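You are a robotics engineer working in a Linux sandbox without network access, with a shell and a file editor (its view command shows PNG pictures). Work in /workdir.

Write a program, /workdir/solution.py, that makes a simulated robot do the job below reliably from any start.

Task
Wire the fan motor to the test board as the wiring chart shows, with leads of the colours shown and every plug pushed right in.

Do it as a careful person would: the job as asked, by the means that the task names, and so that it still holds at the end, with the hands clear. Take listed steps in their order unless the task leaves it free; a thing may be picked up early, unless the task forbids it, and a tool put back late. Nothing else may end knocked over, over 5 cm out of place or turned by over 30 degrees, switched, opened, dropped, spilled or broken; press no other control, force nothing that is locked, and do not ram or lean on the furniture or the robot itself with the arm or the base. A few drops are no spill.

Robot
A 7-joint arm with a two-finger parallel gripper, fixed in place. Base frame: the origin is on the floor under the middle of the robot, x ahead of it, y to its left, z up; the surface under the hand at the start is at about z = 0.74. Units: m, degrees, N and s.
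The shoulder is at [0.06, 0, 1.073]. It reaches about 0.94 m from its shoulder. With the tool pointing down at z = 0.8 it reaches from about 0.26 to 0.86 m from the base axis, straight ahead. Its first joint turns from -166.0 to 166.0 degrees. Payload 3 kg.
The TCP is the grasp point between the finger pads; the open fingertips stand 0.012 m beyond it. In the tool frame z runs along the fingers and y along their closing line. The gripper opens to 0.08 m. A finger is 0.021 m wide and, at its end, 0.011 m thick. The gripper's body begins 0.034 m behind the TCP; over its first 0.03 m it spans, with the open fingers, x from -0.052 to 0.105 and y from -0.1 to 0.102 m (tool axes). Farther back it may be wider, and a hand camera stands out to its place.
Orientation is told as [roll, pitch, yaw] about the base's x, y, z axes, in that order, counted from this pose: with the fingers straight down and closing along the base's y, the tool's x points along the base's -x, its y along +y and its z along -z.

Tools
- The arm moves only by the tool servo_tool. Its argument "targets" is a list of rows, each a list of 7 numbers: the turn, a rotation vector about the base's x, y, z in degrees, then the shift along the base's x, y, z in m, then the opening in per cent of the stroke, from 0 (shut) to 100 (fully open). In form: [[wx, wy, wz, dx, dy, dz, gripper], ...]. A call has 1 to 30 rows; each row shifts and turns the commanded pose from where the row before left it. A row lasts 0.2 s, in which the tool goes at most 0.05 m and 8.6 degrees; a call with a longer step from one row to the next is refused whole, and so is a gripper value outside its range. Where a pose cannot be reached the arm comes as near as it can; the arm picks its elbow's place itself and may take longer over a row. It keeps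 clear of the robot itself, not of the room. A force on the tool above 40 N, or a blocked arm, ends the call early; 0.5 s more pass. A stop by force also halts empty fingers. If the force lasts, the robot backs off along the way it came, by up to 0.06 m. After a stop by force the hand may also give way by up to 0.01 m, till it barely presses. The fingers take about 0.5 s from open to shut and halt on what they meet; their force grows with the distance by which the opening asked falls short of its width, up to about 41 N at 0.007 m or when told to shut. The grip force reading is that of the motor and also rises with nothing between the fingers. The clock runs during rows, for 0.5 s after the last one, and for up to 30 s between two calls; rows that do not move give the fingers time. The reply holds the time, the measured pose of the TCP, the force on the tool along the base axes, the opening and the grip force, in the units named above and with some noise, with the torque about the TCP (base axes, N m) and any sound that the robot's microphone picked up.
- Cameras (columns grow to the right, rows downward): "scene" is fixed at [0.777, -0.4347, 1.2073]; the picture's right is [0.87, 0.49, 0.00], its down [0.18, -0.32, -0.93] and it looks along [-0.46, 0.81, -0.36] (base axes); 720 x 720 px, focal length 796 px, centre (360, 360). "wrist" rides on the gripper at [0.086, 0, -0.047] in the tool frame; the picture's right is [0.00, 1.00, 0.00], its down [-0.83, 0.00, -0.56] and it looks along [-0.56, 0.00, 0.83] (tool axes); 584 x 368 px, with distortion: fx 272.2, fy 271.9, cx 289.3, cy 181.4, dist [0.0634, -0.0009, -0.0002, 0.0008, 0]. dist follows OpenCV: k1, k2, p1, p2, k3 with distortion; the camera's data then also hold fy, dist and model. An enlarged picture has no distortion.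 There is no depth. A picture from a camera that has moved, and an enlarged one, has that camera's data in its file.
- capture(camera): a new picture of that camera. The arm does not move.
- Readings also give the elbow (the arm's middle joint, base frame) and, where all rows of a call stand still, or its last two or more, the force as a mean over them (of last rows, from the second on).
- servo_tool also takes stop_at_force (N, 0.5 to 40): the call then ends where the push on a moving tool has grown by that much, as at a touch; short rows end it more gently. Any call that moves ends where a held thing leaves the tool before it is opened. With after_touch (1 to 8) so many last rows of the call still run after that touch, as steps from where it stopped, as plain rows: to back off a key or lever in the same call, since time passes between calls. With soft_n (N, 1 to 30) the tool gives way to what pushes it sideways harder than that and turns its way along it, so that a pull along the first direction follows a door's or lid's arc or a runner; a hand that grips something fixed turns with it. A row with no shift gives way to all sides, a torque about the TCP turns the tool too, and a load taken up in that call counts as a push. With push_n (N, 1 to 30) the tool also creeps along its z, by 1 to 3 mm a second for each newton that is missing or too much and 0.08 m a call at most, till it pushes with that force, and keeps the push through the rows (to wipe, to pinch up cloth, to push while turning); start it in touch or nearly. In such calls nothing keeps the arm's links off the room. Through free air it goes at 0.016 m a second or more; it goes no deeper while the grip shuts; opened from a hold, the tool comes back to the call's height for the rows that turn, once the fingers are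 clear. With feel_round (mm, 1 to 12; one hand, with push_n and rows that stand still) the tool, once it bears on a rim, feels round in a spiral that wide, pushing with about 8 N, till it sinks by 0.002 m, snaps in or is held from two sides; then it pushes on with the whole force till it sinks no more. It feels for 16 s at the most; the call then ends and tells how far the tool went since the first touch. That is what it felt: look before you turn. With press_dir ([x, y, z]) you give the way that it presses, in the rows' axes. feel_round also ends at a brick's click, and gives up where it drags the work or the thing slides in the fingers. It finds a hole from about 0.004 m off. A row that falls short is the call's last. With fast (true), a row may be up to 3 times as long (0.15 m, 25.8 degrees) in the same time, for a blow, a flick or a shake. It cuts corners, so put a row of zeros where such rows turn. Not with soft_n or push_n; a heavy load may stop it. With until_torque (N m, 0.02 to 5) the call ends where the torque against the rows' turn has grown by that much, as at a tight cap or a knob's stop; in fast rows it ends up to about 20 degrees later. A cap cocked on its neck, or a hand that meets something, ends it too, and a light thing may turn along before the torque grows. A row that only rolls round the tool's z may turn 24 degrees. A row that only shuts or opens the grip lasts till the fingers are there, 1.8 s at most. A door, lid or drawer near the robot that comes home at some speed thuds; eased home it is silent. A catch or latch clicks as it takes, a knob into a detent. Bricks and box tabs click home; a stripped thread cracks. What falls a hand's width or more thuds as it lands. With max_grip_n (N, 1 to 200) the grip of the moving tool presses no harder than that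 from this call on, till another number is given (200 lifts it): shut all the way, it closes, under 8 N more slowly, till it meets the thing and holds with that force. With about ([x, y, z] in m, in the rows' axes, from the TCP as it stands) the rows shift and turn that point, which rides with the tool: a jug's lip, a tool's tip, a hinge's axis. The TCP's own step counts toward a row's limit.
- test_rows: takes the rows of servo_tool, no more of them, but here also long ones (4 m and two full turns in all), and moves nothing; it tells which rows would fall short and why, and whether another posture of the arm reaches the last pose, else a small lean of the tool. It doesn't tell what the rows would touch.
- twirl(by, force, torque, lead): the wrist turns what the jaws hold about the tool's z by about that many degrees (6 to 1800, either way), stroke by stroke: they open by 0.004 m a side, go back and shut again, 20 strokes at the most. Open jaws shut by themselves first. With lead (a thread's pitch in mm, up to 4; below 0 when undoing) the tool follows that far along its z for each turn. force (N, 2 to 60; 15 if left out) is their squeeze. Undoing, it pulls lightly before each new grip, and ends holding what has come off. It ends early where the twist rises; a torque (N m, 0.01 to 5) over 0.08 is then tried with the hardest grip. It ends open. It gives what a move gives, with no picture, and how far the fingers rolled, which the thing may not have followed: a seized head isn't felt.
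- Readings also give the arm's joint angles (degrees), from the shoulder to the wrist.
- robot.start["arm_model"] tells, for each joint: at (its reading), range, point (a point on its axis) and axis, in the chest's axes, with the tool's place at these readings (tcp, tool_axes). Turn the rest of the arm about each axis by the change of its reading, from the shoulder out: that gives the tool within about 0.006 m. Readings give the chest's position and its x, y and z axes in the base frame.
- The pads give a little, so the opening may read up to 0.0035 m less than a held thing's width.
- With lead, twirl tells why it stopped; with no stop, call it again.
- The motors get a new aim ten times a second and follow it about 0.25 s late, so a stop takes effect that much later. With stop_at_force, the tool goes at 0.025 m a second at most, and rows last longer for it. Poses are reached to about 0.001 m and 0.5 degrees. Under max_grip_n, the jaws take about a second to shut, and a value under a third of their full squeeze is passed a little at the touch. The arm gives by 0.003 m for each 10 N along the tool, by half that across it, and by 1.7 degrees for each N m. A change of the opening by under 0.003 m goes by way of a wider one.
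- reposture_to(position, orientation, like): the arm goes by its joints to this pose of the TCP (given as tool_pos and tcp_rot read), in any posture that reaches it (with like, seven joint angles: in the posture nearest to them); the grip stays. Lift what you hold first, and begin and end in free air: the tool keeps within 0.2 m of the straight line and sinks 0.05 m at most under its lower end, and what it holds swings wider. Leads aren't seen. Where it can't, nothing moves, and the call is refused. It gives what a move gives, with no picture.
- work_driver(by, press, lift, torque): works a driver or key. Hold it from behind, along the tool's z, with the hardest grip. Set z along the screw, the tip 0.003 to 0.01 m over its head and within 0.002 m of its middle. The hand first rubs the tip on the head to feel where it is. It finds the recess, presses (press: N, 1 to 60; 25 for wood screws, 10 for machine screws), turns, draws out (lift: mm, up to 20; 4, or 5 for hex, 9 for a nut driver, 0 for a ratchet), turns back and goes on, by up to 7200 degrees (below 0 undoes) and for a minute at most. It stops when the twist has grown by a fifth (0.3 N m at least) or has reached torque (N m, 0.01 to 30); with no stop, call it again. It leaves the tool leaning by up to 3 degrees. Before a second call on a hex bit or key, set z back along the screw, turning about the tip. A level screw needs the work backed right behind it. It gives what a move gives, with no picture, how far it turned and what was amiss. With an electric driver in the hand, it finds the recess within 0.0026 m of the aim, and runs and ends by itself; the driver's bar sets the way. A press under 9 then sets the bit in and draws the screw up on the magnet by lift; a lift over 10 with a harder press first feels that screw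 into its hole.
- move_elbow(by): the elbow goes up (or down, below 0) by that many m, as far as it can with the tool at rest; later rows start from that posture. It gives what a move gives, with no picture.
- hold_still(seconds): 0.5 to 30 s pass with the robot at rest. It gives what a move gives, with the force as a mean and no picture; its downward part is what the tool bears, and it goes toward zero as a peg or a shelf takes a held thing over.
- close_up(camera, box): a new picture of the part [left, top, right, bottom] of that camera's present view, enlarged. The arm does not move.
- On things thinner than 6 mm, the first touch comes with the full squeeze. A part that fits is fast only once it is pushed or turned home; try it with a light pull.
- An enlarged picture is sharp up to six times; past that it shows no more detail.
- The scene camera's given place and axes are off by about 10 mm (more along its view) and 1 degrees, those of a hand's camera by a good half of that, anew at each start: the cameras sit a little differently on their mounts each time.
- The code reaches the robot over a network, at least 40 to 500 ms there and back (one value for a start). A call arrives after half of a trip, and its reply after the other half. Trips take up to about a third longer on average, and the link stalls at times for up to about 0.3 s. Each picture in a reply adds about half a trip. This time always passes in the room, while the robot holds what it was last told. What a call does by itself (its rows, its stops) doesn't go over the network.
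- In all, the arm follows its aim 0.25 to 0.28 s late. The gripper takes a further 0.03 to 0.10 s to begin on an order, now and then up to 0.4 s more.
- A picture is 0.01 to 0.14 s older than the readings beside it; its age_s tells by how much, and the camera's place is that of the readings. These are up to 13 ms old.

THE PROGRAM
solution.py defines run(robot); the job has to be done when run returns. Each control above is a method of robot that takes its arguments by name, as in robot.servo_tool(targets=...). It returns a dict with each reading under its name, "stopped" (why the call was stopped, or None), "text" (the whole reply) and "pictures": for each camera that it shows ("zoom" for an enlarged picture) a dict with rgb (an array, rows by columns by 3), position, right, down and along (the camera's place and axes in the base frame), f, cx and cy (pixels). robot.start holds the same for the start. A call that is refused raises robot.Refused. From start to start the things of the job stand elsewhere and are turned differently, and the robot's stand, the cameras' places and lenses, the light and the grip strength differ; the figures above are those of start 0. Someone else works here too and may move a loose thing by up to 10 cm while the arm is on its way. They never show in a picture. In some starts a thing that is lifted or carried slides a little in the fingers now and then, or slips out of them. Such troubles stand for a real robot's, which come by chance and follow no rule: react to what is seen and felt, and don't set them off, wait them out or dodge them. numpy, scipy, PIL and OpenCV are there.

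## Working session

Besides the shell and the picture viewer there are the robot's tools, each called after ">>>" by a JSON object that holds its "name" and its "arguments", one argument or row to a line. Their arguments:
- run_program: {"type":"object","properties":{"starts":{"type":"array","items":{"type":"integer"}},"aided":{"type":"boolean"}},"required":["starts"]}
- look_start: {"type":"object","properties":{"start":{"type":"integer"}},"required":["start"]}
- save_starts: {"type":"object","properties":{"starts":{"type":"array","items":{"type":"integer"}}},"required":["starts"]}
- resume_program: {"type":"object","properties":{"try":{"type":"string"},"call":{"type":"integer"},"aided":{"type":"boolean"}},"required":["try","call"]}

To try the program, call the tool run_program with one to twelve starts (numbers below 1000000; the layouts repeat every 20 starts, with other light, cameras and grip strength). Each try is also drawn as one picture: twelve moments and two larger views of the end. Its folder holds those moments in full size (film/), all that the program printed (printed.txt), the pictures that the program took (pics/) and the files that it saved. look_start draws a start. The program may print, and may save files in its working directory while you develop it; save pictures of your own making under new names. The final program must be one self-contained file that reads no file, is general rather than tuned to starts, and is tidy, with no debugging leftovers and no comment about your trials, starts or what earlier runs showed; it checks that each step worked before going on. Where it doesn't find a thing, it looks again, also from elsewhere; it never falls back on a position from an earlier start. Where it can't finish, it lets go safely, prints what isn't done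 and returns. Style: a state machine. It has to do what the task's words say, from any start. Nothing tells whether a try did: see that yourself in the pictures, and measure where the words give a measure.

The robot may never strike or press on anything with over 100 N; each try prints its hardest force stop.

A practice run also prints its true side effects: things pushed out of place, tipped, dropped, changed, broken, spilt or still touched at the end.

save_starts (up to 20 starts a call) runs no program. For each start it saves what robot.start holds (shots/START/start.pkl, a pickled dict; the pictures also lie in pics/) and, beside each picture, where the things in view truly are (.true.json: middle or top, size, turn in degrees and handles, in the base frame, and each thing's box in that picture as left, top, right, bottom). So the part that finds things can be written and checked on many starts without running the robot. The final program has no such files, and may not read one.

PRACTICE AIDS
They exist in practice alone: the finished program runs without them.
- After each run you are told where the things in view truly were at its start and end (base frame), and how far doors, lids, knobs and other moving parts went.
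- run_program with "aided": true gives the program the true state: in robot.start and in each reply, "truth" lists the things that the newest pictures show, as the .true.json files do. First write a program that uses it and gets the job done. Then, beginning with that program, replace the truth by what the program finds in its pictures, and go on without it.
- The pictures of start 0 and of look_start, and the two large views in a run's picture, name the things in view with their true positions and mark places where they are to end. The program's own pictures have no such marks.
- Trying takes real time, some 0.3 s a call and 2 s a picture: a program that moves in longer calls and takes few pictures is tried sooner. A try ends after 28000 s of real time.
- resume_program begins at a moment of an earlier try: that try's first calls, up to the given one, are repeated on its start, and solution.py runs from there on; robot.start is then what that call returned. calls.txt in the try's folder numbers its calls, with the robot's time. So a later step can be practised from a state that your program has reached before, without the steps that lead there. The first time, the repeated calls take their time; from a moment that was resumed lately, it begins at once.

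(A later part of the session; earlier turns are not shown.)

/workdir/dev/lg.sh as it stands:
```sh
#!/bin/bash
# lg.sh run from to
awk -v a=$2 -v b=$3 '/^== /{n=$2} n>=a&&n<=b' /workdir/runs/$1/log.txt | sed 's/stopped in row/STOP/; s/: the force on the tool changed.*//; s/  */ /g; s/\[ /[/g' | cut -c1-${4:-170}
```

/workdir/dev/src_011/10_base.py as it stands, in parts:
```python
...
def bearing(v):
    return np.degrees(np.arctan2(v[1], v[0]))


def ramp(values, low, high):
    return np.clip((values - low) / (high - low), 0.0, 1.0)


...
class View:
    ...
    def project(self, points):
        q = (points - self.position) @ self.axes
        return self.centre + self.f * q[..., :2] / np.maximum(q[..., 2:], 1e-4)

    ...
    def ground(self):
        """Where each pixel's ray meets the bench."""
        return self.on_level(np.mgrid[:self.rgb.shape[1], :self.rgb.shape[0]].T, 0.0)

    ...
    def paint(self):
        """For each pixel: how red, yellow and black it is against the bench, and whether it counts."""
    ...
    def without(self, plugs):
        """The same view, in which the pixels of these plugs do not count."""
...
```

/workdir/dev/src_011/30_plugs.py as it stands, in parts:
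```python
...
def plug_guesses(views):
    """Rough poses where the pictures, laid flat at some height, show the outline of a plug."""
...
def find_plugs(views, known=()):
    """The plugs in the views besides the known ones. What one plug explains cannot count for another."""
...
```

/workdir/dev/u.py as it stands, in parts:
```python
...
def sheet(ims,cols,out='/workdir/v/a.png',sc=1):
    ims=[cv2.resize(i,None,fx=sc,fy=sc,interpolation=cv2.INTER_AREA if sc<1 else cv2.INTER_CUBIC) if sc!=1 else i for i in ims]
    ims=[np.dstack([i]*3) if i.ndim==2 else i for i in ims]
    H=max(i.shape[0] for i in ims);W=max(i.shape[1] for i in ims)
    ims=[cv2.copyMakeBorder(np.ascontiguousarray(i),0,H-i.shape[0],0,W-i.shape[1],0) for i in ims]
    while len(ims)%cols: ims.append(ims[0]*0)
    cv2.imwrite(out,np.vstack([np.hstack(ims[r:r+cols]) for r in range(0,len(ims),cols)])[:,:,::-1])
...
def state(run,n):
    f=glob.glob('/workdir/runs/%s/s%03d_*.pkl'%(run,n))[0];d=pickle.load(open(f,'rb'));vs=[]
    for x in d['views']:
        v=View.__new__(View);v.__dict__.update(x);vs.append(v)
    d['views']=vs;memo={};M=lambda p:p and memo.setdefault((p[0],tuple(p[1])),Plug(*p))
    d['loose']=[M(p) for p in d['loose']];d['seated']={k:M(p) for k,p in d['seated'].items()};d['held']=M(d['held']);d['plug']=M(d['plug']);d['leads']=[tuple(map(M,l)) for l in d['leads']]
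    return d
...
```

>>> {"name": "run_program", "arguments": {
  "starts": [100,104]
}}

```text
start 100: the program ran to its end; ended at 479 s after 299 calls; force stops 0; side effects: none; picture: runs/012_start100/film.png
truly, at the start (base frame, m): red test lead middle [0.235, 0.388, 0.743]; red plug middle [0.251, 0.514, 0.746], turned -23.0 degrees; red plug middle [0.294, 0.512, 0.746], turned -20.0 degrees; yellow test lead middle [0.254, 0.372, 0.743]; yellow plug middle [0.333, 0.48, 0.746], turned -45.0 degrees; yellow plug middle [0.359, 0.451, 0.746], turned -44.0 degrees; red test lead middle [0.329, 0.288, 0.742]; red plug middle [0.381, 0.41, 0.746], turned -32.0 degrees; red plug middle [0.415, 0.389, 0.746], turned -32.0 degrees; black test lead middle [0.336, 0.199, 0.742]; black plug middle [0.399, 0.316, 0.746], turned -37.0 degrees; black plug middle [0.431, 0.292, 0.746], turned -37.0 degrees; red test lead middle [0.447, 0.137, 0.744]; red plug middle [0.489, 0.261, 0.746], turned -32.0 degrees; red plug middle [0.527, 0.246, 0.746], turned -32.0 degrees; yellow test lead middle [0.431, 0.093, 0.743]
truly, at the end (base frame, m): red test lead middle [0.286, 0.351, 0.743]; red plug middle [0.274, 0.486, 0.746], turned 1.0 degrees; red plug middle [0.295, 0.478, 0.746], turned 1.0 degrees; yellow test lead middle [0.431, 0.204, 0.756]; yellow plug middle [0.499, 0.182, 0.746], turned 139.0 degrees; yellow plug middle [0.524, 0.346, 0.785], turned -45.0 degrees; red test lead middle [0.329, 0.287, 0.742]; red plug middle [0.381, 0.41, 0.746], turned -32.0 degrees; red plug middle [0.415, 0.389, 0.746], turned -32.0 degrees; black test lead middle [0.468, 0.24, 0.764]; black plug middle [0.606, 0.264, 0.785], turned -45.0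 degrees; black plug middle [0.498, 0.372, 0.785], turned -45.0 degrees; red test lead middle [0.447, 0.138, 0.744]; red plug middle [0.489, 0.261, 0.746], turned -32.0 degrees; red plug middle [0.527, 0.246, 0.746], turned -32.0 degrees; yellow test lead middle [0.431, 0.093, 0.743]

start 104: the program ran to its end; ended at 386 s after 207 calls; force stops 0; side effects: none; picture: runs/012_start104/film.png
truly, at the start (base frame, m): red test lead middle [0.23, 0.5, 0.743]; red plug middle [0.273, 0.626, 0.746], turned -28.0 degrees; red plug middle [0.308, 0.606, 0.746], turned -30.0 degrees; yellow test lead middle [0.226, 0.452, 0.743]; yellow plug middle [0.329, 0.536, 0.746], turned -58.0 degrees; yellow plug middle [0.349, 0.502, 0.746], turned -60.0 degrees; red test lead middle [0.305, 0.455, 0.743]; red plug middle [0.402, 0.54, 0.746], turned -61.0 degrees; red plug middle [0.43, 0.51, 0.746], turned -59.0 degrees; black test lead middle [0.381, 0.31, 0.742]; black plug middle [0.444, 0.427, 0.746], turned -37.0 degrees; black plug middle [0.476, 0.403, 0.746], turned -37.0 degrees; red test lead middle [0.426, 0.241, 0.742]; red plug middle [0.506, 0.347, 0.746], turned -46.0 degrees; red plug middle [0.534, 0.319, 0.746], turned -46.0 degrees; yellow test lead middle [0.508, 0.192, 0.742]
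truly, at the end (base frame, m): red test lead middle [0.248, 0.478, 0.743]; red plug middle [0.273, 0.626, 0.746], turned -14.0 degrees; red plug middle [0.318, 0.566, 0.746], turned -8.0 degrees; yellow test lead middle [0.328, 0.306, 0.745]; yellow plug middle [0.392, 0.385, 0.746], turned -65.0 degrees; yellow plug middle [0.381, 0.433, 0.748], turned -24.0 degrees; red test lead middle [0.317, 0.444, 0.744]; red plug middle [0.409, 0.53, 0.746], turned 148.0 degrees; red plug middle [0.435, 0.498, 0.746], turned 112.0 degrees; black test lead middle [0.381, 0.311, 0.742]; black plug middle [0.444, 0.428, 0.746], turned -38.0 degrees; black plug middle [0.476, 0.403, 0.746], turned -37.0 degrees; red test lead middle [0.426, 0.241, 0.742]; red plug middle [0.506, 0.347, 0.746], turned -46.0 degrees; red plug middle [0.534, 0.319, 0.746], turned -46.0 degrees; yellow test lead middle [0.508, 0.192, 0.742]
```

```bash
cd /workdir; ls runs/012_start100/pics | grep -c scene.png; grep -v shot runs/012_start100/log.txt | grep -v '^   t' | cut -c1-250; dev/r <<'E'
from u import *
fs=sorted(glob.glob('../runs/012_start100/pics/*scene.png'))
print(len(fs),fs[:3])
ims=[cv2.imread(f)[:,:,::-1][:,100:700] for f in fs]
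sheet(ims[1:13],6,sc=.52)
E
```

```text
27
== 1 find_board t=0 real=0
== 2 read_chart t=24 real=43
== 3 find_neighbours t=29 real=50
== 4 survey t=40 real=65
    r0.90(-98,-332,6;13) r0.89(-82,-369,6;13) r0.89(-69,-150,6;13) r0.88(-88,-536,6;-16) r0.88(-77,-498,6;-16) r0.87(-60,-189,6;13) r0.87(-58,-17,6;25) r0.86(-87,15,6;21) y0.89(-132,-445,6;-8) y0.89(-55,-105,6;1) y0.88(-53,-66,6;0) y0.88(-125,-406,6;
== 5 choose t=55 real=97
    yellow [ -56. -105.    6.] yaw 1 -> 9 cost 0.00 gap 0.024 [-0. -6.  1.] [ -59.3 -105.4   14. ] entry [-1. -0. 14.] plug in 0.0
== 6 approach t=55 real=97
== 7 reach t=68 real=108
== 8 take t=76 real=116
== 9 carry t=77 real=118
== 10 insert t=130 real=294
!! depth -0.0059665781288213895
== 11 push_home t=135 real=308
!! depth -0.0005366616926903662 snap
== 12 release t=138 real=316
== 13 survey t=142 real=321
    r0.89(-98,-332,6;13) r0.89(-69,-150,6;13) r0.89(-82,-369,6;13) r0.88(-77,-498,6;-16) r0.88(-88,-536,6;-16) r0.87(-60,-189,6;13) r0.86(-82,-44,6;46) r0.85(-90,-23,6;45) y0.89(-132,-445,6;-7) y0.85(-125,-406,6;-5) y0.65(-149,-393,8;13) b0.79(-123,-
== 14 choose t=158 real=353
    yellow [-149. -394.    8.] yaw 13 -> 14 cost 1.49 gap 0.024 [  0. -10.  13.] [-153.5 -394.9   17.8] entry [-8. 10. 13.] plug in 0.0
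== 15 approach t=158 real=354
== 16 reach t=172 real=367
!! Setback: the fingers did not get down round the lead.
== 17 survey t=180 real=379
    r0.89(-98,-332,6;13) r0.89(-82,-369,6;13) r0.88(-88,-536,6;-16) r0.88(-69,-150,6;13) r0.88(-77,-498,6;-16) r0.87(-60,-189,6;13) r0.87(-81,-43,6;46) r0.87(-90,-23,6;45) b0.79(-123,-228,6;9) b0.78(-118,-268,6;8)
== 18 choose t=213 real=446
    black [-118. -268.    6.] yaw 9 -> 8 cost 0.00 gap 0.024 [ 0. -6.  9.] [-121.6 -268.9   14. ] entry [-1. -0. 14.] plug in 0.0
== 19 approach t=213 real=448
== 20 reach t=224 real=462
== 21 take t=232 real=472
== 22 carry t=233 real=475
== 23 insert t=240 real=502
!! depth -0.01728688488195033
!! depth -0.0015753645843502918 F
== 24 push_home t=249 real=529
!! depth -0.0009541416746628786 snap
== 25 release t=252 real=535
== 26 survey t=256 real=539
    r0.89(-98,-332,6;13) r0.89(-82,-369,6;13) r0.88(-88,-536,6;-16) r0.88(-77,-498,6;-16) r0.88(-69,-150,6;13) r0.87(-60,-189,6;13) r0.87(-81,-43,6;46) r0.86(-90,-23,6;45) y0.89(-132,-445,6;-7) y0.49(-147,-394,6;15) y0.27(-229,-389,6;164) b0.72(-120,
== 27 choose t=290 real=591
    red [ -77. -498.    6.] yaw -17 -> 5 cost 0.00 gap 0.024 [  0.  -6. -17.] [ -80.5 -497.2   14. ] entry [-1.  0. 14.] plug in 0.0
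== 28 approach t=290 real=591
== 29 reach t=303 real=601
== 30 take t=310 real=608
== 31 carry t=312 real=610
== 32 insert t=366 real=726
!! depth -0.0039498062957344865
== 33 push_home t=371 real=735
!! depth -0.0003162417462096207 snap
== 34 release t=375 real=740
== 35 survey t=378 real=746
    r0.89(-98,-332,6;13) r0.88(-82,-369,6;13) r0.88(-141,-10,6;75) r0.87(-81,-43,6;46) r0.87(-90,-23,6;45) r0.83(-60,-189,6;13) r0.75(-69,-150,6;13) b0.71(-120,-225,6;-4)
== 36 choose t=412 real=808
    black [-121. -225.    6.] yaw -5 -> 11 cost 0.36 gap 0.024 [-0. -6. -5.] [-124.4 -225.1   17.2] entry [-1.  0. 11.] plug in 0.0
== 37 approach t=412 real=809
== 38 reach t=432 real=829
== 39 take t=438 real=838
== 40 carry t=439 real=841
== 41 insert t=451 real=882
!! depth -0.005063693725385181
== 42 push_home t=456 real=899
!! depth -0.0005800727357655827 snap
== 43 release t=460 real=906
== 44 survey t=464 real=911
    r0.89(-89,-23,6;45) r0.88(-141,-10,6;75) r0.88(-82,-369,6;13) r0.88(-98,-332,6;13) r0.87(-60,-189,6;13) r0.87(-81,-43,6;46) r0.76(-69,-150,6;12) y0.88(-132,-445,6;-7) y0.66(-124,-407,6;-6) y0.64(-148,-395,7;9)
== 45 choose t=479 real=939
    black [-121. -225.    6.] yaw -5 -> 11 cost 0.36 gap 0.024 [-0. -6. -5.] [-124.4 -225.1   17.2] entry [-1.  0. 11.] plug in 0.0
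27 ['../runs/012_start100/pics/000_scene.png', '../runs/012_start100/pics/068_scene.png', '../runs/012_start100/pics/070_scene.png']
```

View /workdir/v/a.png

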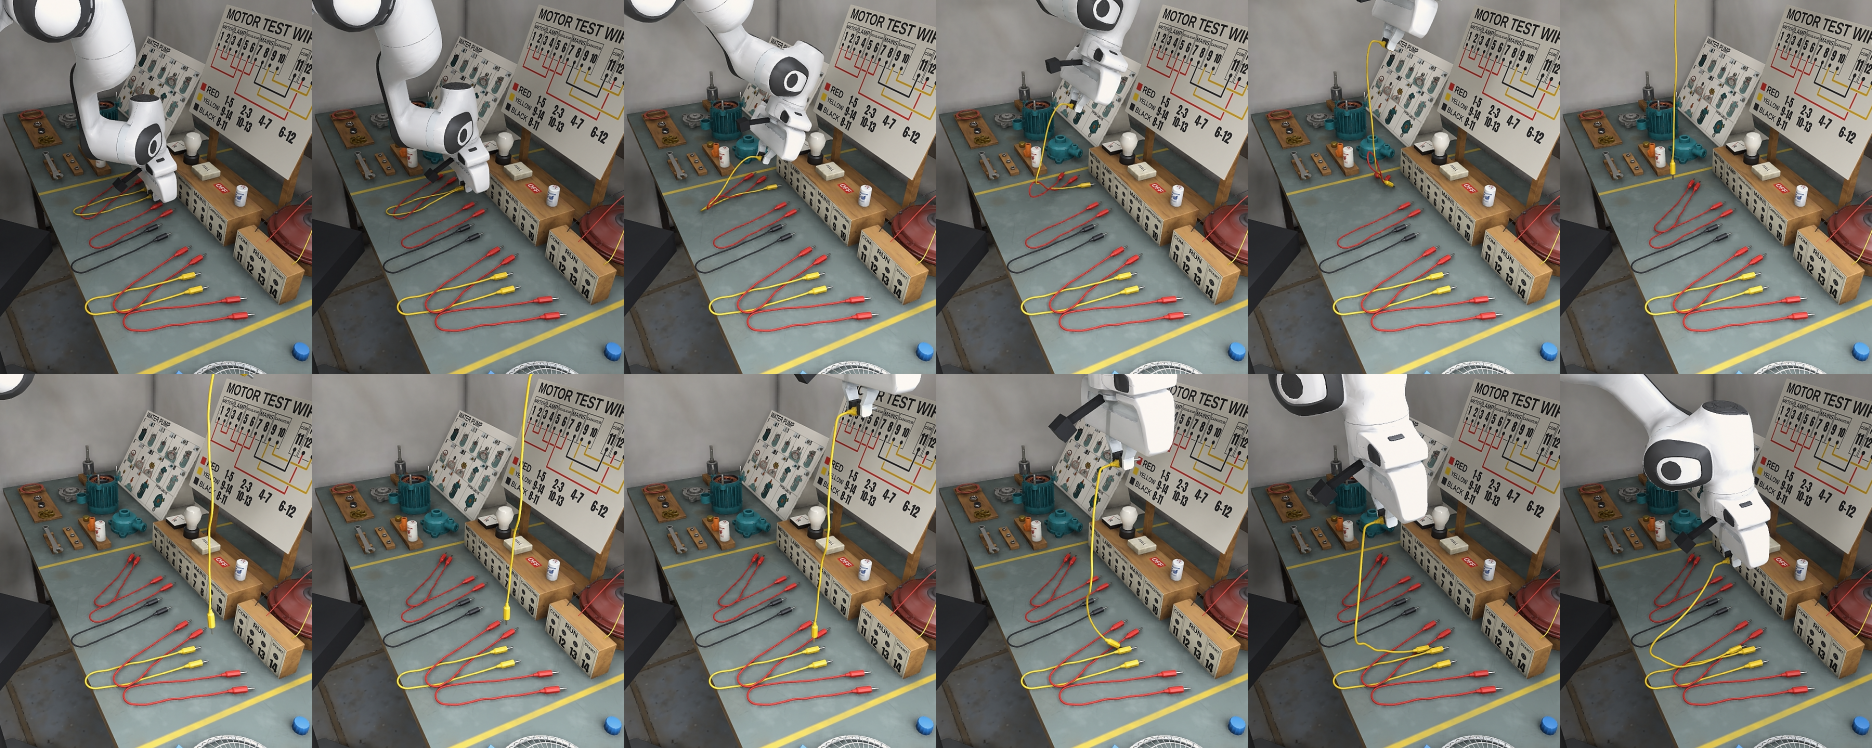

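```bash
cd /workdir; grep -v shot runs/012_start104/log.txt | grep -v '^   t' | cut -c1-330 | head -40; dev/lg.sh 012_start104 8 10 | grep -v shot; dev/r <<'E'
from u import *
fs=sorted(glob.glob('../runs/012_start104/pics/*scene.png'))
print(len(fs),fs[:3])
ims=[cv2.imread(f)[:,:,::-1][:,0:600] for f in fs]
sheet(ims[1:13],6,sc=.52)
E
```

```text
== 1 find_board t=0 real=0
== 2 read_chart t=24 real=39
== 3 find_neighbours t=29 real=47
== 4 survey t=41 real=64
    r0.89(-76,-512,6;17) r0.89(-126,-371,6;0) r0.89(-125,-331,6;0) r0.88(-82,-9,6;14) r0.88(-93,28,6;15) r0.87(-64,-161,6;-14) r0.87(-62,-120,6;-15) r0.86(-63,-550,6;16) y0.90(-100,-444,6;8) y0.88(-106,-405,6;8) y0.81(-118,-72,6;-12) y0.80(-127,-111,6;-15) b0.78(-112,-231,6;8) b0.68(-107,-270,6;8)
== 5 choose t=57 real=95
    yellow [-127. -111.    6.] yaw -16 -> 9 cost 1.32 gap 0.017 [  0.  -6. -16.] [-130.7 -110.1   17.2] entry [ 5. -1. 11.] plug in 0.0
== 6 approach t=57 real=96
== 7 reach t=71 real=106
== 8 take t=79 real=114
== 9 carry t=80 real=119
== 10 insert t=132 real=297
!! depth -0.017791640126853994
!! depth -0.017475626242780432 F
== 11 push_home t=160 real=372
!! depth -0.01765452100123356 
!! depth -0.017602965640534766 
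!! depth -0.01762230440779909 
!! Setback: the plug did not go home in socket 9.
== 12 put_down t=187 real=442
== 13 survey t=200 real=485
    r0.90(-105,-47,6;37) r0.89(-76,-512,6;17) r0.89(-64,-549,6;15) r0.89(-91,27,6;29) r0.88(-125,-331,6;0) r0.88(-126,-371,6;0) r0.88(-65,-135,6;13) r0.87(-68,-173,6;-23) y0.89(-154,-185,9;9) y0.88(-106,-404,6;8) y0.87(-100,-444,6;8) y0.85(-179,-226,6;-25) b0.71(-107,-270,6;9) b0.68(-112,-231,6;9)
== 14 choose t=216 real=525
    red [ -76. -512.    6.] yaw 18 -> 5 cost 0.00 gap 0.024 [ 0. -6. 18.] [ -79.7 -513.3   14. ] entry [-1. -0. 14.] plug in 0.0
== 15 approach t=216 real=525
== 16 reach t=230 real=537
== 17 take t=237 real=543
== 18 carry t=238 real=545
== 19 insert t=287 real=660
!! depth -0.003713206929375751
== 20 push_home t=295 real=681
!! depth -0.0002626611104501818 snap
== 21 release t=299 real=685
== 22 survey t=302 real=689
    r0.90(-105,-47,6;38) r0.89(-92,27,6;30) r0.89(-126,-371,6;0) r0.89(-125,-331,6;0) r0.86(-139,-113,6;-15) r0.79(-67,-173,6;-23) r0.74(-64,-135,6;12) y0.88(-106,-405,6;8) y0.87(-100,-444,6;8) y0.75(-152,-184,9;20) y0.68(-179,-224,6;-20) b0.72(-112,-230,6;7) b0.66(-107,-270,6;8)
== 23 choose t=319 real=714
    red [-139. -113.    6.] yaw -16 -> 1 cost 0.74 gap 0.020 [  0.  -6. -16.] [-142.6 -112.2   14. ] entry [ 7. -2. 14.] plug in 0.0
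== 24 approach t=319 real=715
== 25 reach t=332 real=721
== 26 take t=341 real=726
== 8 take t=79 real=114
 t80 p [-131.3 -109.8 16.6] aim-p [-0.6 0.9 -0.1] [-0.2 -5.8 -16. ] F [0.1 -0. 0.8] op 0.011 30.9 
== 9 carry t=80 real=119
 t83 p [-131.1 -110.5 46.5] aim-p [-0.8 1.6 -0. ] [-0.2 -5.8 -16. ] F [0.5 -0.2 0.8] op 0.011 30.7 
 t88 p [-132.3 -108.7 140.8] aim-p [0.4 -0.3 -0.8] [0.1 25.1 -15.9] F [-0.5 -0.2 0. ] op 0.011 30.8 
 t94 p [-131.6 -110. 281.5] aim-p [-0.3 1.1 -1.5] [-0. 24.9 -8.2] F [0.1 0.4 -0.8] op 0.011 31.0 
 t101 p [-130.6 -110.1 421.1] aim-p [-1.3 1.2 -1.1] [-0.1 25.4 -0.1] F [0.1 -0.2 -0.4] op 0.011 31.1 
 t107 p [-132.2 -110. 539.8] aim-p [0.3 1.1 20.2] [-0.1 25.1 -0.1] F [-0.1 0.3 -0.3] op 0.011 30.4 
 t109 p [-117. -206.7 538.6] aim-p [37. -193.3 21.4] [-0.1 25.1 -0.2] F [0. 0.3 -0.9] op 0.011 30.9 
 t113 p [-116.4 -207.7 539.9] aim-p [36.4 -192.3 20.1] [0.1 -6. -0.1] F [0.1 0.1 -0.3] op 0.011 30.8 
 t115 p [-116.1 -207.7 481.1] aim-p [36.1 -192.3 18.9] [0.1 -6. -0.1] F [-0. -0.1 -0.2] op 0.011 31.2 
 t118 p [-197. -208. 411.1] aim-p [37. -192. 18.9] [0.1 -6. -0.1] F [-0.4 0.1 0. ] op 0.011 31.0 
 t121 p [-277.6 -208.4 330.1] aim-p [37.6 -191.6 19.9] [0.1 -6. -0.1] F [0.3 -0.6 -1. ] op 0.011 31.1 
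 t124 p [-180.3 -156.6 196.9] aim-p [36.2 -191.4 19.9] [0.1 -6. -0.1] F [0.3 0.4 -0.4] op 0.011 31.1 
 t132 p [-85.1 -103.8 62.9] aim-p [36.8 -192.2 20.7] [0. -6. -0.2] F [0.3 -0.7 -0.4] op 0.011 31.3 
== 10 insert t=132 real=297
 t134 p [-85.4 -104.6 36.3] aim-p [37.1 -191.4 19.3] [0.1 -6. -0.1] F [0.1 -0.1 -0.5] op 0.011 31.1 
 t136 p [-79.2 -105. 36.8] aim-p [37.9 -191. 18.8] [0.1 -6. -0.1] F [-0.2 0.4 -1.1] op 0.011 31.5 
 t143 p [-35. -241.7 50.1] aim-p [-22.2 -7.5 0.9] [0.1 -5.5 -0.2] F [-3.5 -0.8 -0.1] op 0.011 30.7 STOP 30
!! depth -0.017791640126853994
!! depth -0.017475626242780432 F
27 ['../runs/012_start104/pics/000_scene.png', '../runs/012_start104/pics/066_scene.png', '../runs/012_start104/pics/068_scene.png']
```

View /workdir/v/a.png

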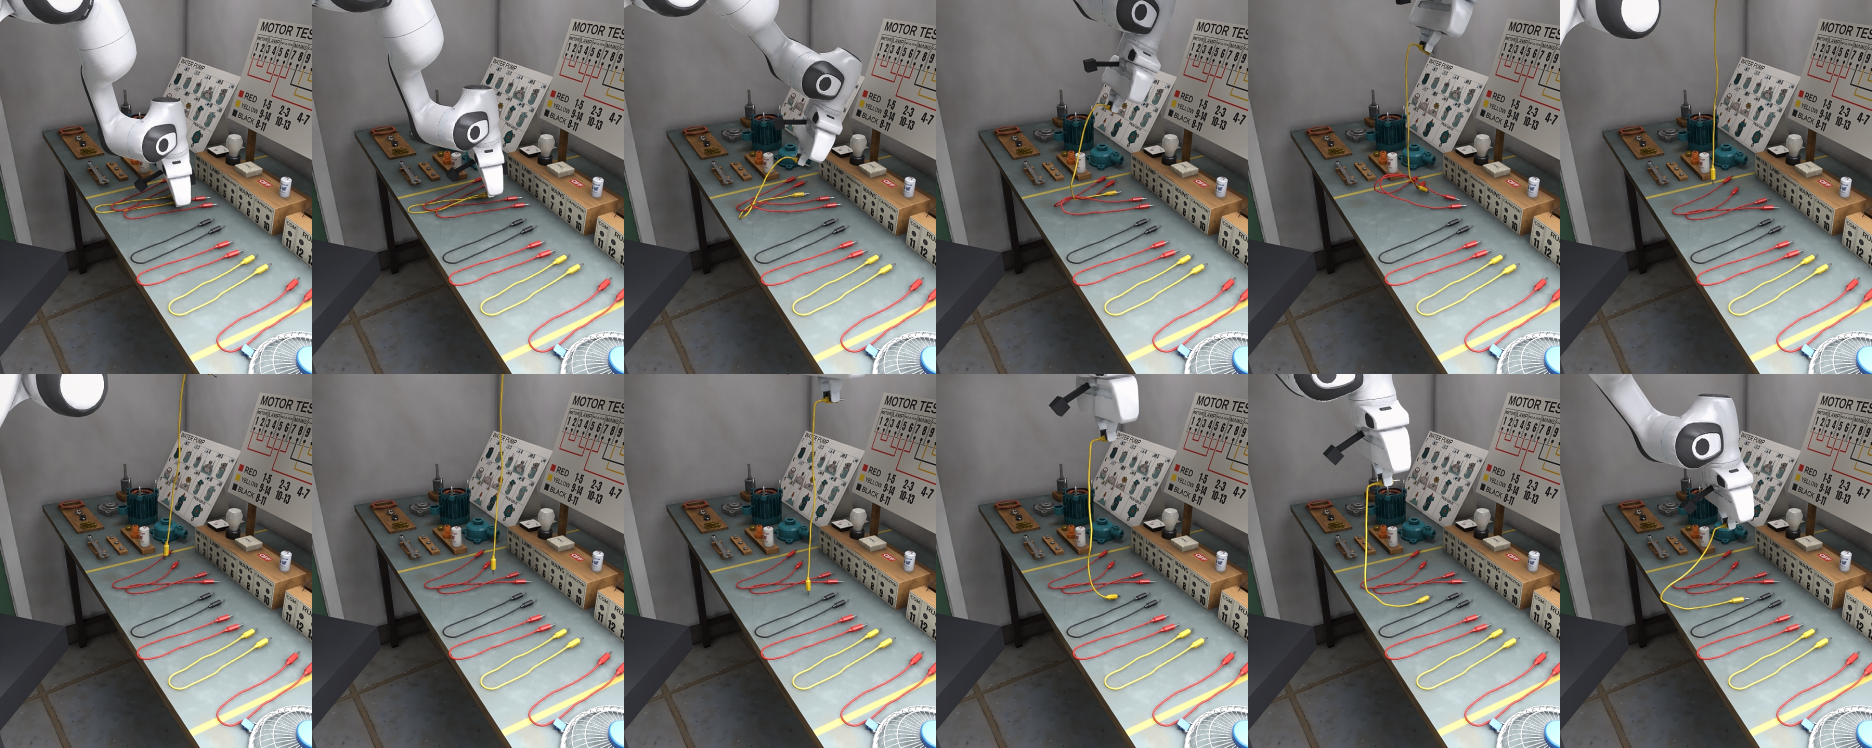

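```bash
cd /workdir; sed -n 66,80p runs/012_start104/calls.txt; cat runs/012_start104/printed.txt | head; dev/r <<'E'
from u import *
import time
for r,n in ((100,73),(105,4),(109,130),(102,348),(104,217)):
    d=state('011_start%d'%r,n);vs=d['views'];t=time.time()
    views=[v.without(d['seated'].values()) for v in vs]
    print(r,n,len(vs),sorted(d['seated']))
    G=list(plug_guesses(views))
    print(' found',' '.join('%s%.2f(%d,%d,%d;%d)' % (p.colour[0], p.score, *(p.middle * 1000), bearing(p.axis)) for p in find_plugs(vs,d['seated'].values())),time.time()-t)
    print(' guesses',' '.join('%s(%d,%d,%d;%d)' % (p.colour[0], *(p.middle * 1000), bearing(p.axis)) for p in G))
ims=[]
for r,n,c in ((100,73,(-.175,-.17)),(105,4,(-.06,-.115)),(109,130,(-.12,-.28)),(102,348,(-.1,-.32)),(104,217,(-.09,-.46))):
    d=state('011_start%d'%r,n);P=np.array([*c,.006])
    vs=sorted(d['views'],key=lambda v:np.linalg.norm((v.position-P)[:2]))[:3]
    for v in vs:
        q=v.project(P);im=cv2.getRectSubPix(v.rgb,(130,100),tuple(map(float,q)));pm=cv2.getRectSubPix((v.paint[...,:3]*255).astype(np.uint8),(130,100),tuple(map(float,q)))
        ims+=[im,pm]
sheet(ims,6,sc=2.3)
E
```

```text
66 107.4 s close_up
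67 109.4 s servo_tool
68 109.6 s capture
69 109.9 s close_up
70 112.8 s servo_tool
71 113.0 s capture
72 115.0 s servo_tool
73 115.2 s capture
74 117.9 s servo_tool
75 118.1 s capture
76 120.7 s servo_tool
77 120.9 s capture
78 124.4 s servo_tool
79 124.6 s capture
80 132.3 s servo_tool
100 73 14 [2, 8, 9, 10, 11, 13, 14]
 found r0.87(-80,-538,6;-16) r0.83(-8,-169,6;84) r0.77(-79,-368,6;22) r0.72(-73,-499,6;-17) r0.61(-171,-173,8;-165) r0.60(-95,-332,6;30) y0.46(-162,-399,6;-27) 13.33199143409729
 guesses r(-80,-538,6;-14) r(-6,-169,6;75) y(-330,40,6;180) y(-330,-564,6;180) r(-72,-500,6;-14) r(-93,-331,6;29) r(-76,-368,6;14) r(-172,-173,6;-165) r(-172,-191,6;180) y(-322,-564,6;0) y(-2,-564,6;0) y(-322,40,6;0) y(-12,-564,6;180) r(-154,-364,6;90) y(-246,40,6;180) y(-162,-399,6;-30) y(-298,-564,6;180) y(-290,40,6;180) y(-276,-564,6;180) y(-308,-564,6;0) y(-272,40,6;180) y(-176,40,6;0) y(-262,40,6;0) y(-230,40,6;180) y(-200,40,6;0) y(-252,-564,6;0) y(-208,-562,6;180) y(-232,-562,6;0) r(-232,-441,6;29) r(-192,-383,6;-90) r(-192,-375,6;-90) y(-128,-562,6;0) y(-97,40,6;0) y(-170,-562,6;180) y(-86,-562,6;0) y(-62,40,6;0) r(-280,-455,6;180) y(-22,40,6;0)
105 4 7 []
 found y0.89(-114,-398,6;-10) y0.89(-121,-437,6;-11) r0.86(-62,24,6;-1) r0.86(-64,-15,6;-1) r0.85(-72,-535,6;22) r0.85(-127,-361,6;-10) r0.85(-61,-200,6;-14) r0.84(-88,-498,6;22) r0.82(-64,-168,6;-18) r0.80(-120,-322,6;-10) y0.67(-64,-90,6;1) y0.65(-71,-106,6;12) b0.60(-85,-243,6;0) b0.60(-85,-283,6;0) 5.090255975723267
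 guesses y(-122,-437,6;-14) y(-113,-399,6;-14) r(-126,-362,6;-14) r(-120,-323,6;-14) r(-72,-536,6;14) r(-62,24,6;0) r(-62,-14,6;0) r(-88,-500,6;14) r(-60,-201,6;-14) r(-64,-167,6;-14) b(-84,-284,6;0) b(-86,-243,6;0) y(-64,-89,6;0) y(-72,-105,6;14) y(-2,-562,6;0) y(-310,-555,35;0) y(-326,-557,24;180) y(-90,40,6;180) y(-318,-551,57;180) y(-176,40,6;0) r(-240,-128,6;0) y(-186,40,6;180) y(-109,-562,6;0) y(-276,-555,35;180) y(-278,-562,14;180) y(-226,-562,6;180) y(-160,40,6;0) y(-28,40,6;0) y(-12,-562,6;180) y(-210,40,6;180) y(-200,40,6;0) r(-72,-181,24;-14) r(-252,-128,6;180) y(-2,40,6;0)
109 130 14 [1, 2, 3, 4, 5, 6, 7, 9, 10, 12, 13, 14]
 found r0.29(-99,-236,34;0) 14.45435643196106
 guesses y(-330,40,6;180) y(-330,-564,6;180) r(-53,-115,35;59) y(-322,40,6;0) r(-53,-155,46;-120) y(-2,-564,6;0) y(-12,-564,6;180) y(-28,40,6;180) y(-242,40,6;0) y(-170,40,6;180) y(-178,40,6;0) y(-250,40,6;180) y(-160,40,6;180) y(-200,40,6;0) y(-290,40,6;180) y(-272,40,6;180) y(-101,40,6;0) r(-62,-223,35;-105) y(-262,40,6;0) y(-246,-564,6;180) y(-224,40,6;0) y(-208,-564,6;180) y(-66,-480,35;-75) y(-53,-327,46;-45) r(-80,-177,35;-105) y(-292,-564,6;180) y(-302,-564,6;180) y(-280,-564,6;180) y(-128,40,6;0) y(-2,40,6;0) r(-57,-215,35;59) r(-146,-245,6;-149) r(-41,-57,57;90) y(-162,-564,6;0) r(-41,-81,57;90) y(-103,-290,35;90) r(-43,-45,57;-75) r(-74,-181,24;-105) y(-66,40,6;180) r(-70,-225,46;-105) r(-41,-101,57;-90) r(-45,-124,57;-105) r(-138,-240,6;45) y(-124,-562,6;180) r(-47,-130,57;-105) y(-78,-564,6;0) r(-99,-373,24;119) r(-158,-275,6;-105) r(-105,-236,35;180) r(-99,-236,35;0) y(-95,-562,6;180) r(-68,-71,35;75)
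102 348 14 [2, 3, 4, 5, 6, 7, 8, 9, 10, 11, 13, 14]
 found r0.78(-103,-321,6;16) 8.95236611366272
 guesses y(-330,-564,6;180) r(-103,-321,6;14) y(-330,40,6;180) r(-95,-325,6;105) y(-322,-564,6;0) y(-320,40,6;0) y(-90,40,6;0) y(-2,40,6;0) y(-28,40,6;180) y(-180,40,6;0) y(-294,-564,6;180) y(-252,-564,6;180) y(-244,-564,6;0) y(-200,40,6;0) y(-308,40,6;0) r(-170,-69,6;14) y(-138,40,6;180) y(-244,40,6;0) y(-250,40,6;180) y(-128,40,6;0) y(-290,40,6;180) y(-272,40,6;180) y(-224,40,6;0) y(-200,-564,6;0) r(-51,-143,46;-14) r(-49,-191,46;14) r(-138,-103,14;-14) r(-222,-185,6;150) y(-128,-562,6;0)
104 217 14 [1, 2, 4, 5, 6, 7, 8, 9, 10, 12, 13, 14]
 found r0.77(-78,-61,8;111) r0.35(-65,-116,23;118) r0.32(-90,-176,39;-109) 11.05821704864502
 guesses r(-78,-59,6;119) y(-330,-562,6;180) y(-2,-564,6;0) y(-330,40,6;180) y(-12,-564,6;180) y(-322,-562,6;0) r(-76,-132,35;75) y(-28,-564,6;180) r(-49,-197,46;-90) r(-88,-173,35;-105) y(-320,40,6;0) r(-66,-63,35;-90) r(-51,-223,46;0) y(-200,-564,6;180) y(-244,-562,6;180) r(-51,-217,46;-45) y(-234,-562,6;0) y(-176,40,6;0) y(-278,-562,6;180) y(-292,-562,6;180) y(-188,40,6;180) y(-144,-562,6;0) y(-296,40,6;180) y(-156,-562,6;0) y(-130,-564,6;0) y(-66,40,6;0) y(-244,40,6;0) r(-60,-221,46;180) y(-90,40,6;0) y(-72,-562,6;180) r(-51,-165,46;-120) y(-76,-478,24;-59) y(-109,40,6;180) y(-91,-562,6;180) y(-33,40,6;0) r(-66,-115,24;119) y(-262,40,6;0) r(-76,-114,35;-105)
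```

View /workdir/v/a.png

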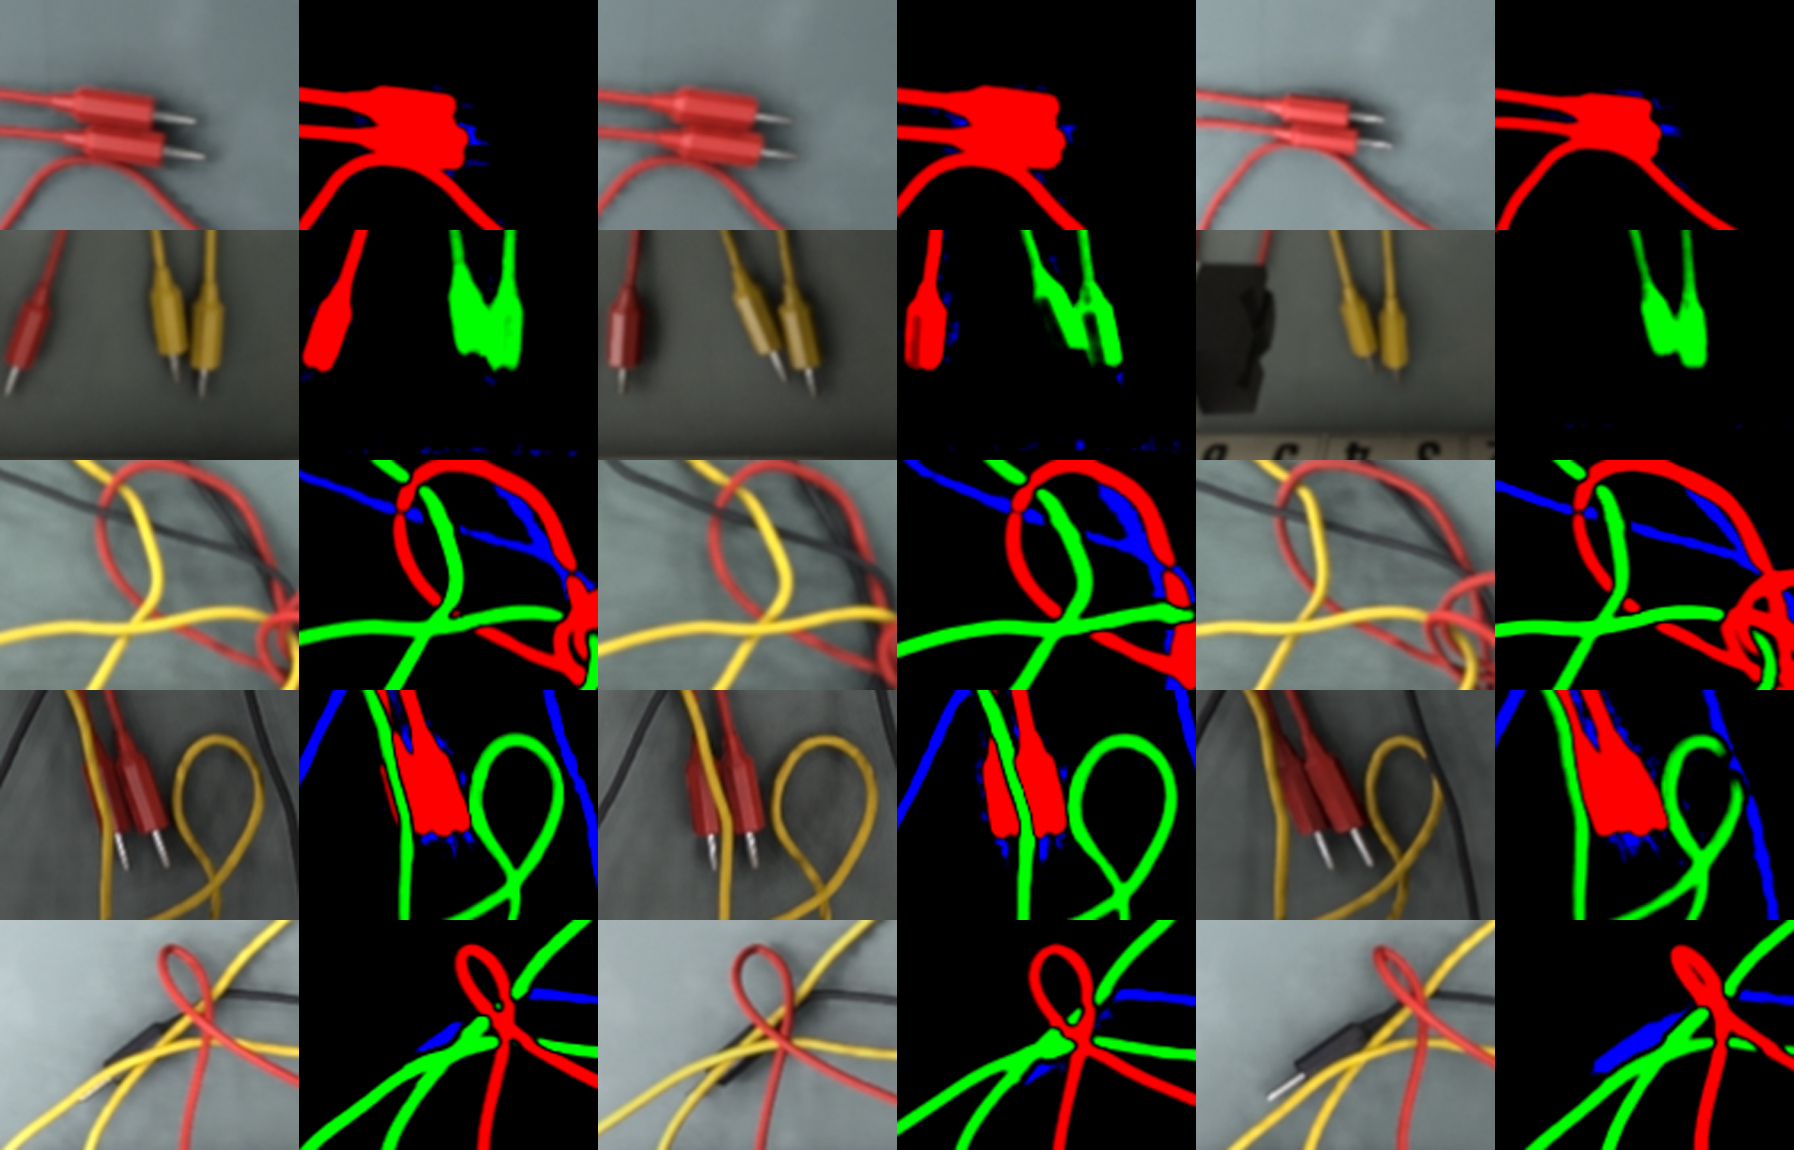

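```bash
cd /workdir; grep -A1 survey runs/011_start105/log.txt | grep -v '^--' | sed -n '1,4p;27,30p' | cut -c1-330; cat > dev/pin.py <<'E'
from u import *
def rel(self):
        rgb = cv2.GaussianBlur(self.rgb.astype(np.float32), (0, 0), 0.6) + 4
        shade = rgb / rgb.mean(2, keepdims=True)
        usual = shade[self.ground()[..., 0] < 0][::7]
        for _ in range(3):
            tint = np.median(usual, axis=0)
            off = np.abs(usual - tint).max(1)
            usual = usual[off <= np.percentile(off, 70)]
        plain = (np.abs(shade - tint).max(2) < 0.07) * self.clear + 1e-4
        sums = cv2.resize(np.dstack([rgb * plain[..., None], plain]), None, None, 0.25, 0.25, cv2.INTER_AREA)
        sums = cv2.resize(cv2.GaussianBlur(sums, (0, 0), 0.005 * self.f / self.position[2]), plain.shape[::-1])
        return rgb * sums[..., 3:] / sums[..., :3]
ims=[]
for r in range(100,110):
    d=state('011_start%d'%r,22)
    for p in (d['loose'][1],d['loose'][-1]):
      P=p.nose
      vs=sorted(d['views'],key=lambda v:np.linalg.norm((v.position-P)[:2]))[:2]
      for v in vs:
        q=tuple(map(float,v.project(P)));R=rel(v);m=R.min(2)
        th=cv2.morphologyEx(m,cv2.MORPH_TOPHAT,np.ones((6,6)))
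        metal=ramp(np.minimum(th,m-0.95),.06,.25)
        ims+=[cv2.getRectSubPix(v.rgb,(70,60),q),cv2.getRectSubPix((metal*255).astype(np.uint8),(70,60),q)]
sheet(ims,8,sc=2.6)
E
cd dev; python3 pin.py
```

```text
== 4 survey t=40 real=55
    r0.87(-62,24,6;-1) r0.86(-64,-15,6;-1) r0.85(-72,-535,6;22) r0.85(-127,-361,6;-10) r0.85(-61,-200,6;-14) r0.84(-88,-498,6;22) r0.82(-64,-168,6;-18) r0.80(-120,-322,6;-10) y0.89(-114,-398,6;-10) y0.89(-121,-437,6;-11) y0.67(-64,-90,6;1) y0.65(-71,-106,6;12) b0.60(-85,-243,6;0) b0.60(-85,-283,6;0)
== 13 survey t=95 real=141
    r0.87(-62,24,6;1) r0.85(-72,-535,6;22) r0.85(-127,-361,6;-10) r0.85(-61,-200,6;-14) r0.84(-88,-498,6;22) r0.82(-64,-168,6;-18) r0.81(-119,-322,6;-10) y0.89(-121,-437,6;-10) y0.89(-114,-398,6;-10) y0.61(-64,-90,6;1) y0.55(-71,-106,6;12) b0.59(-84,-243,6;0) b0.58(-85,-283,6;0)
== 107 survey t=856 real=1263
    
== 109 survey t=888 real=1306
    Traceback (most recent call last):
  File "/workdir/dev/pin.py", line 16, in <module>
    d=state('011_start%d'%r,22)
  File "/workdir/dev/u.py", line 41, in state
    f=glob.glob('/workdir/runs/%s/s%03d_*.pkl'%(run,n))[0];d=pickle.load(open(f,'rb'));vs=[]
      ~~~~~~~~~~~~~~~~~~~~~~~~~~~~~~~~~~~~~~~~~~~~~~~~~^^^
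IndexError: list index out of range
```

View /workdir/v/a.png

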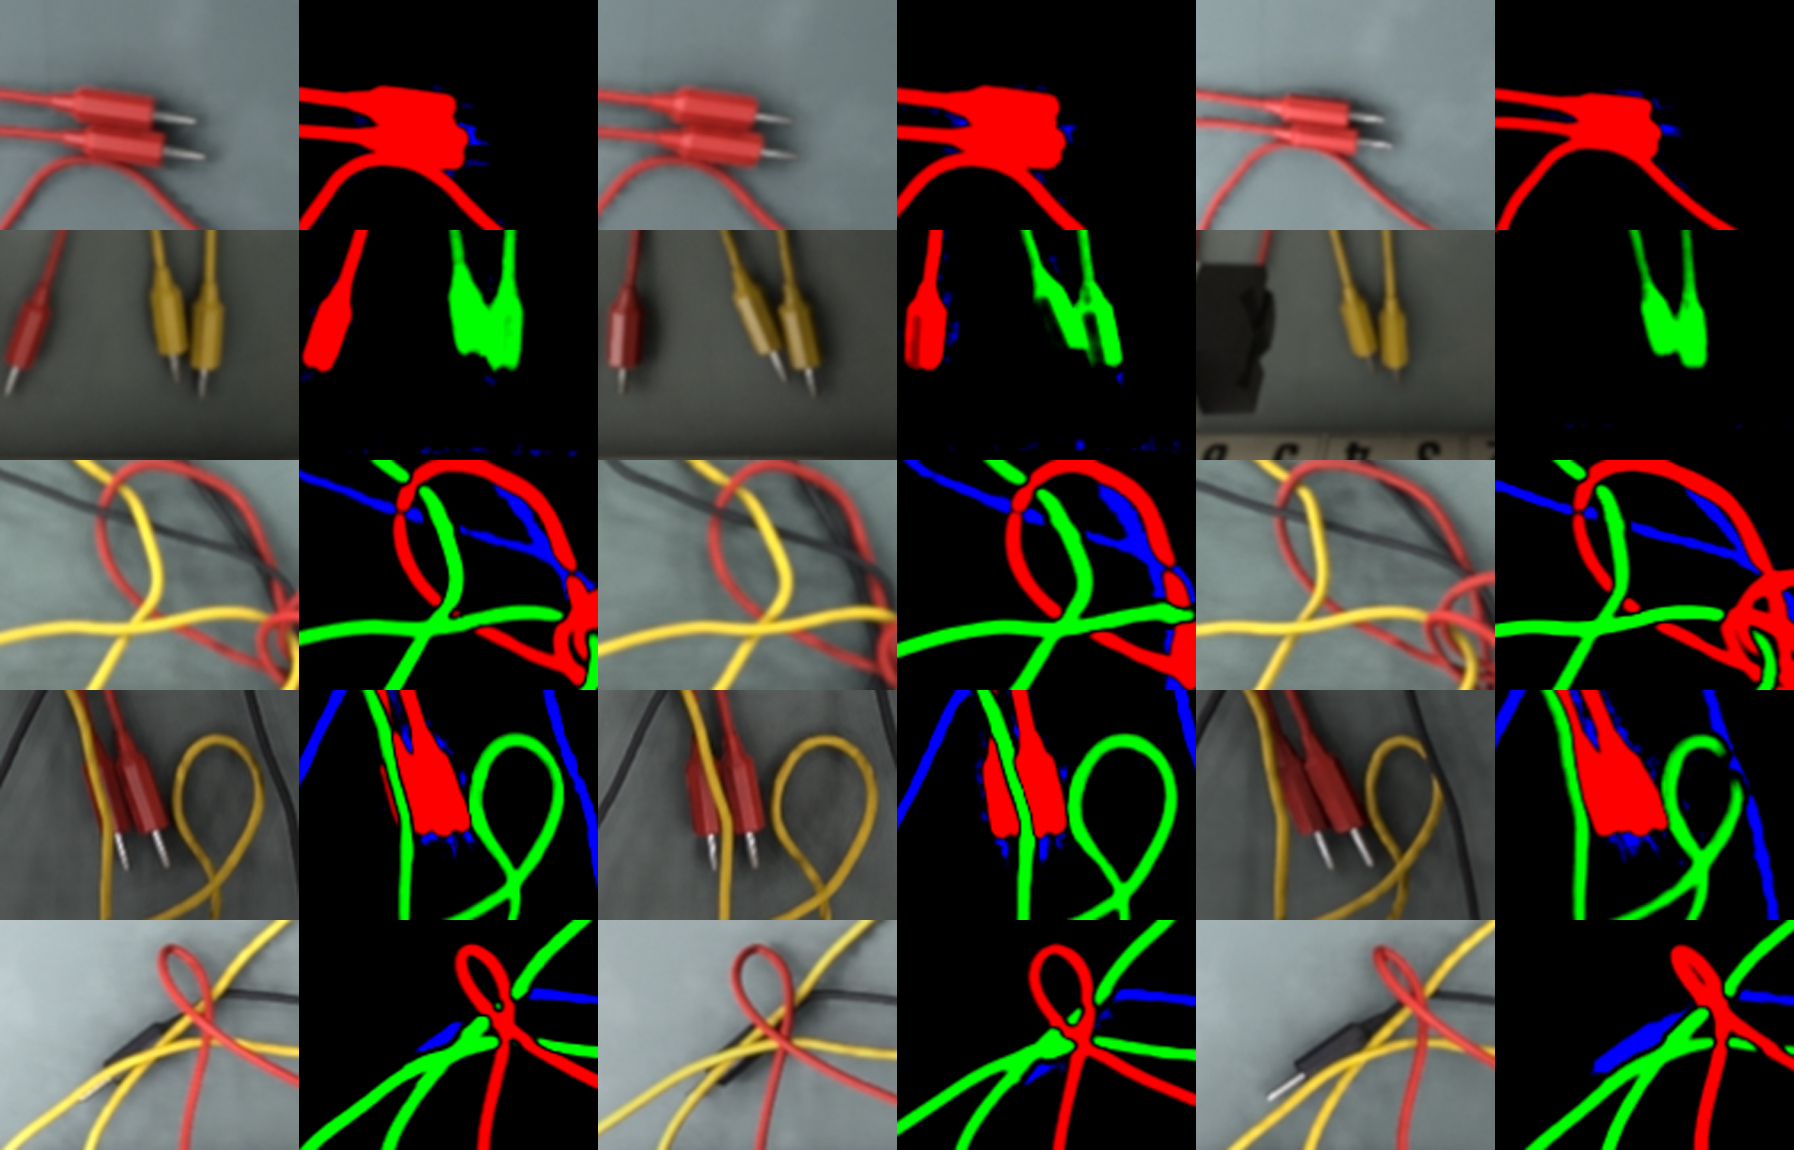

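```bash
cd /workdir/dev; sed -i "s/%r,22)/%r,4)/" pin.py; python3 pin.py
```

```text
(no output)
```

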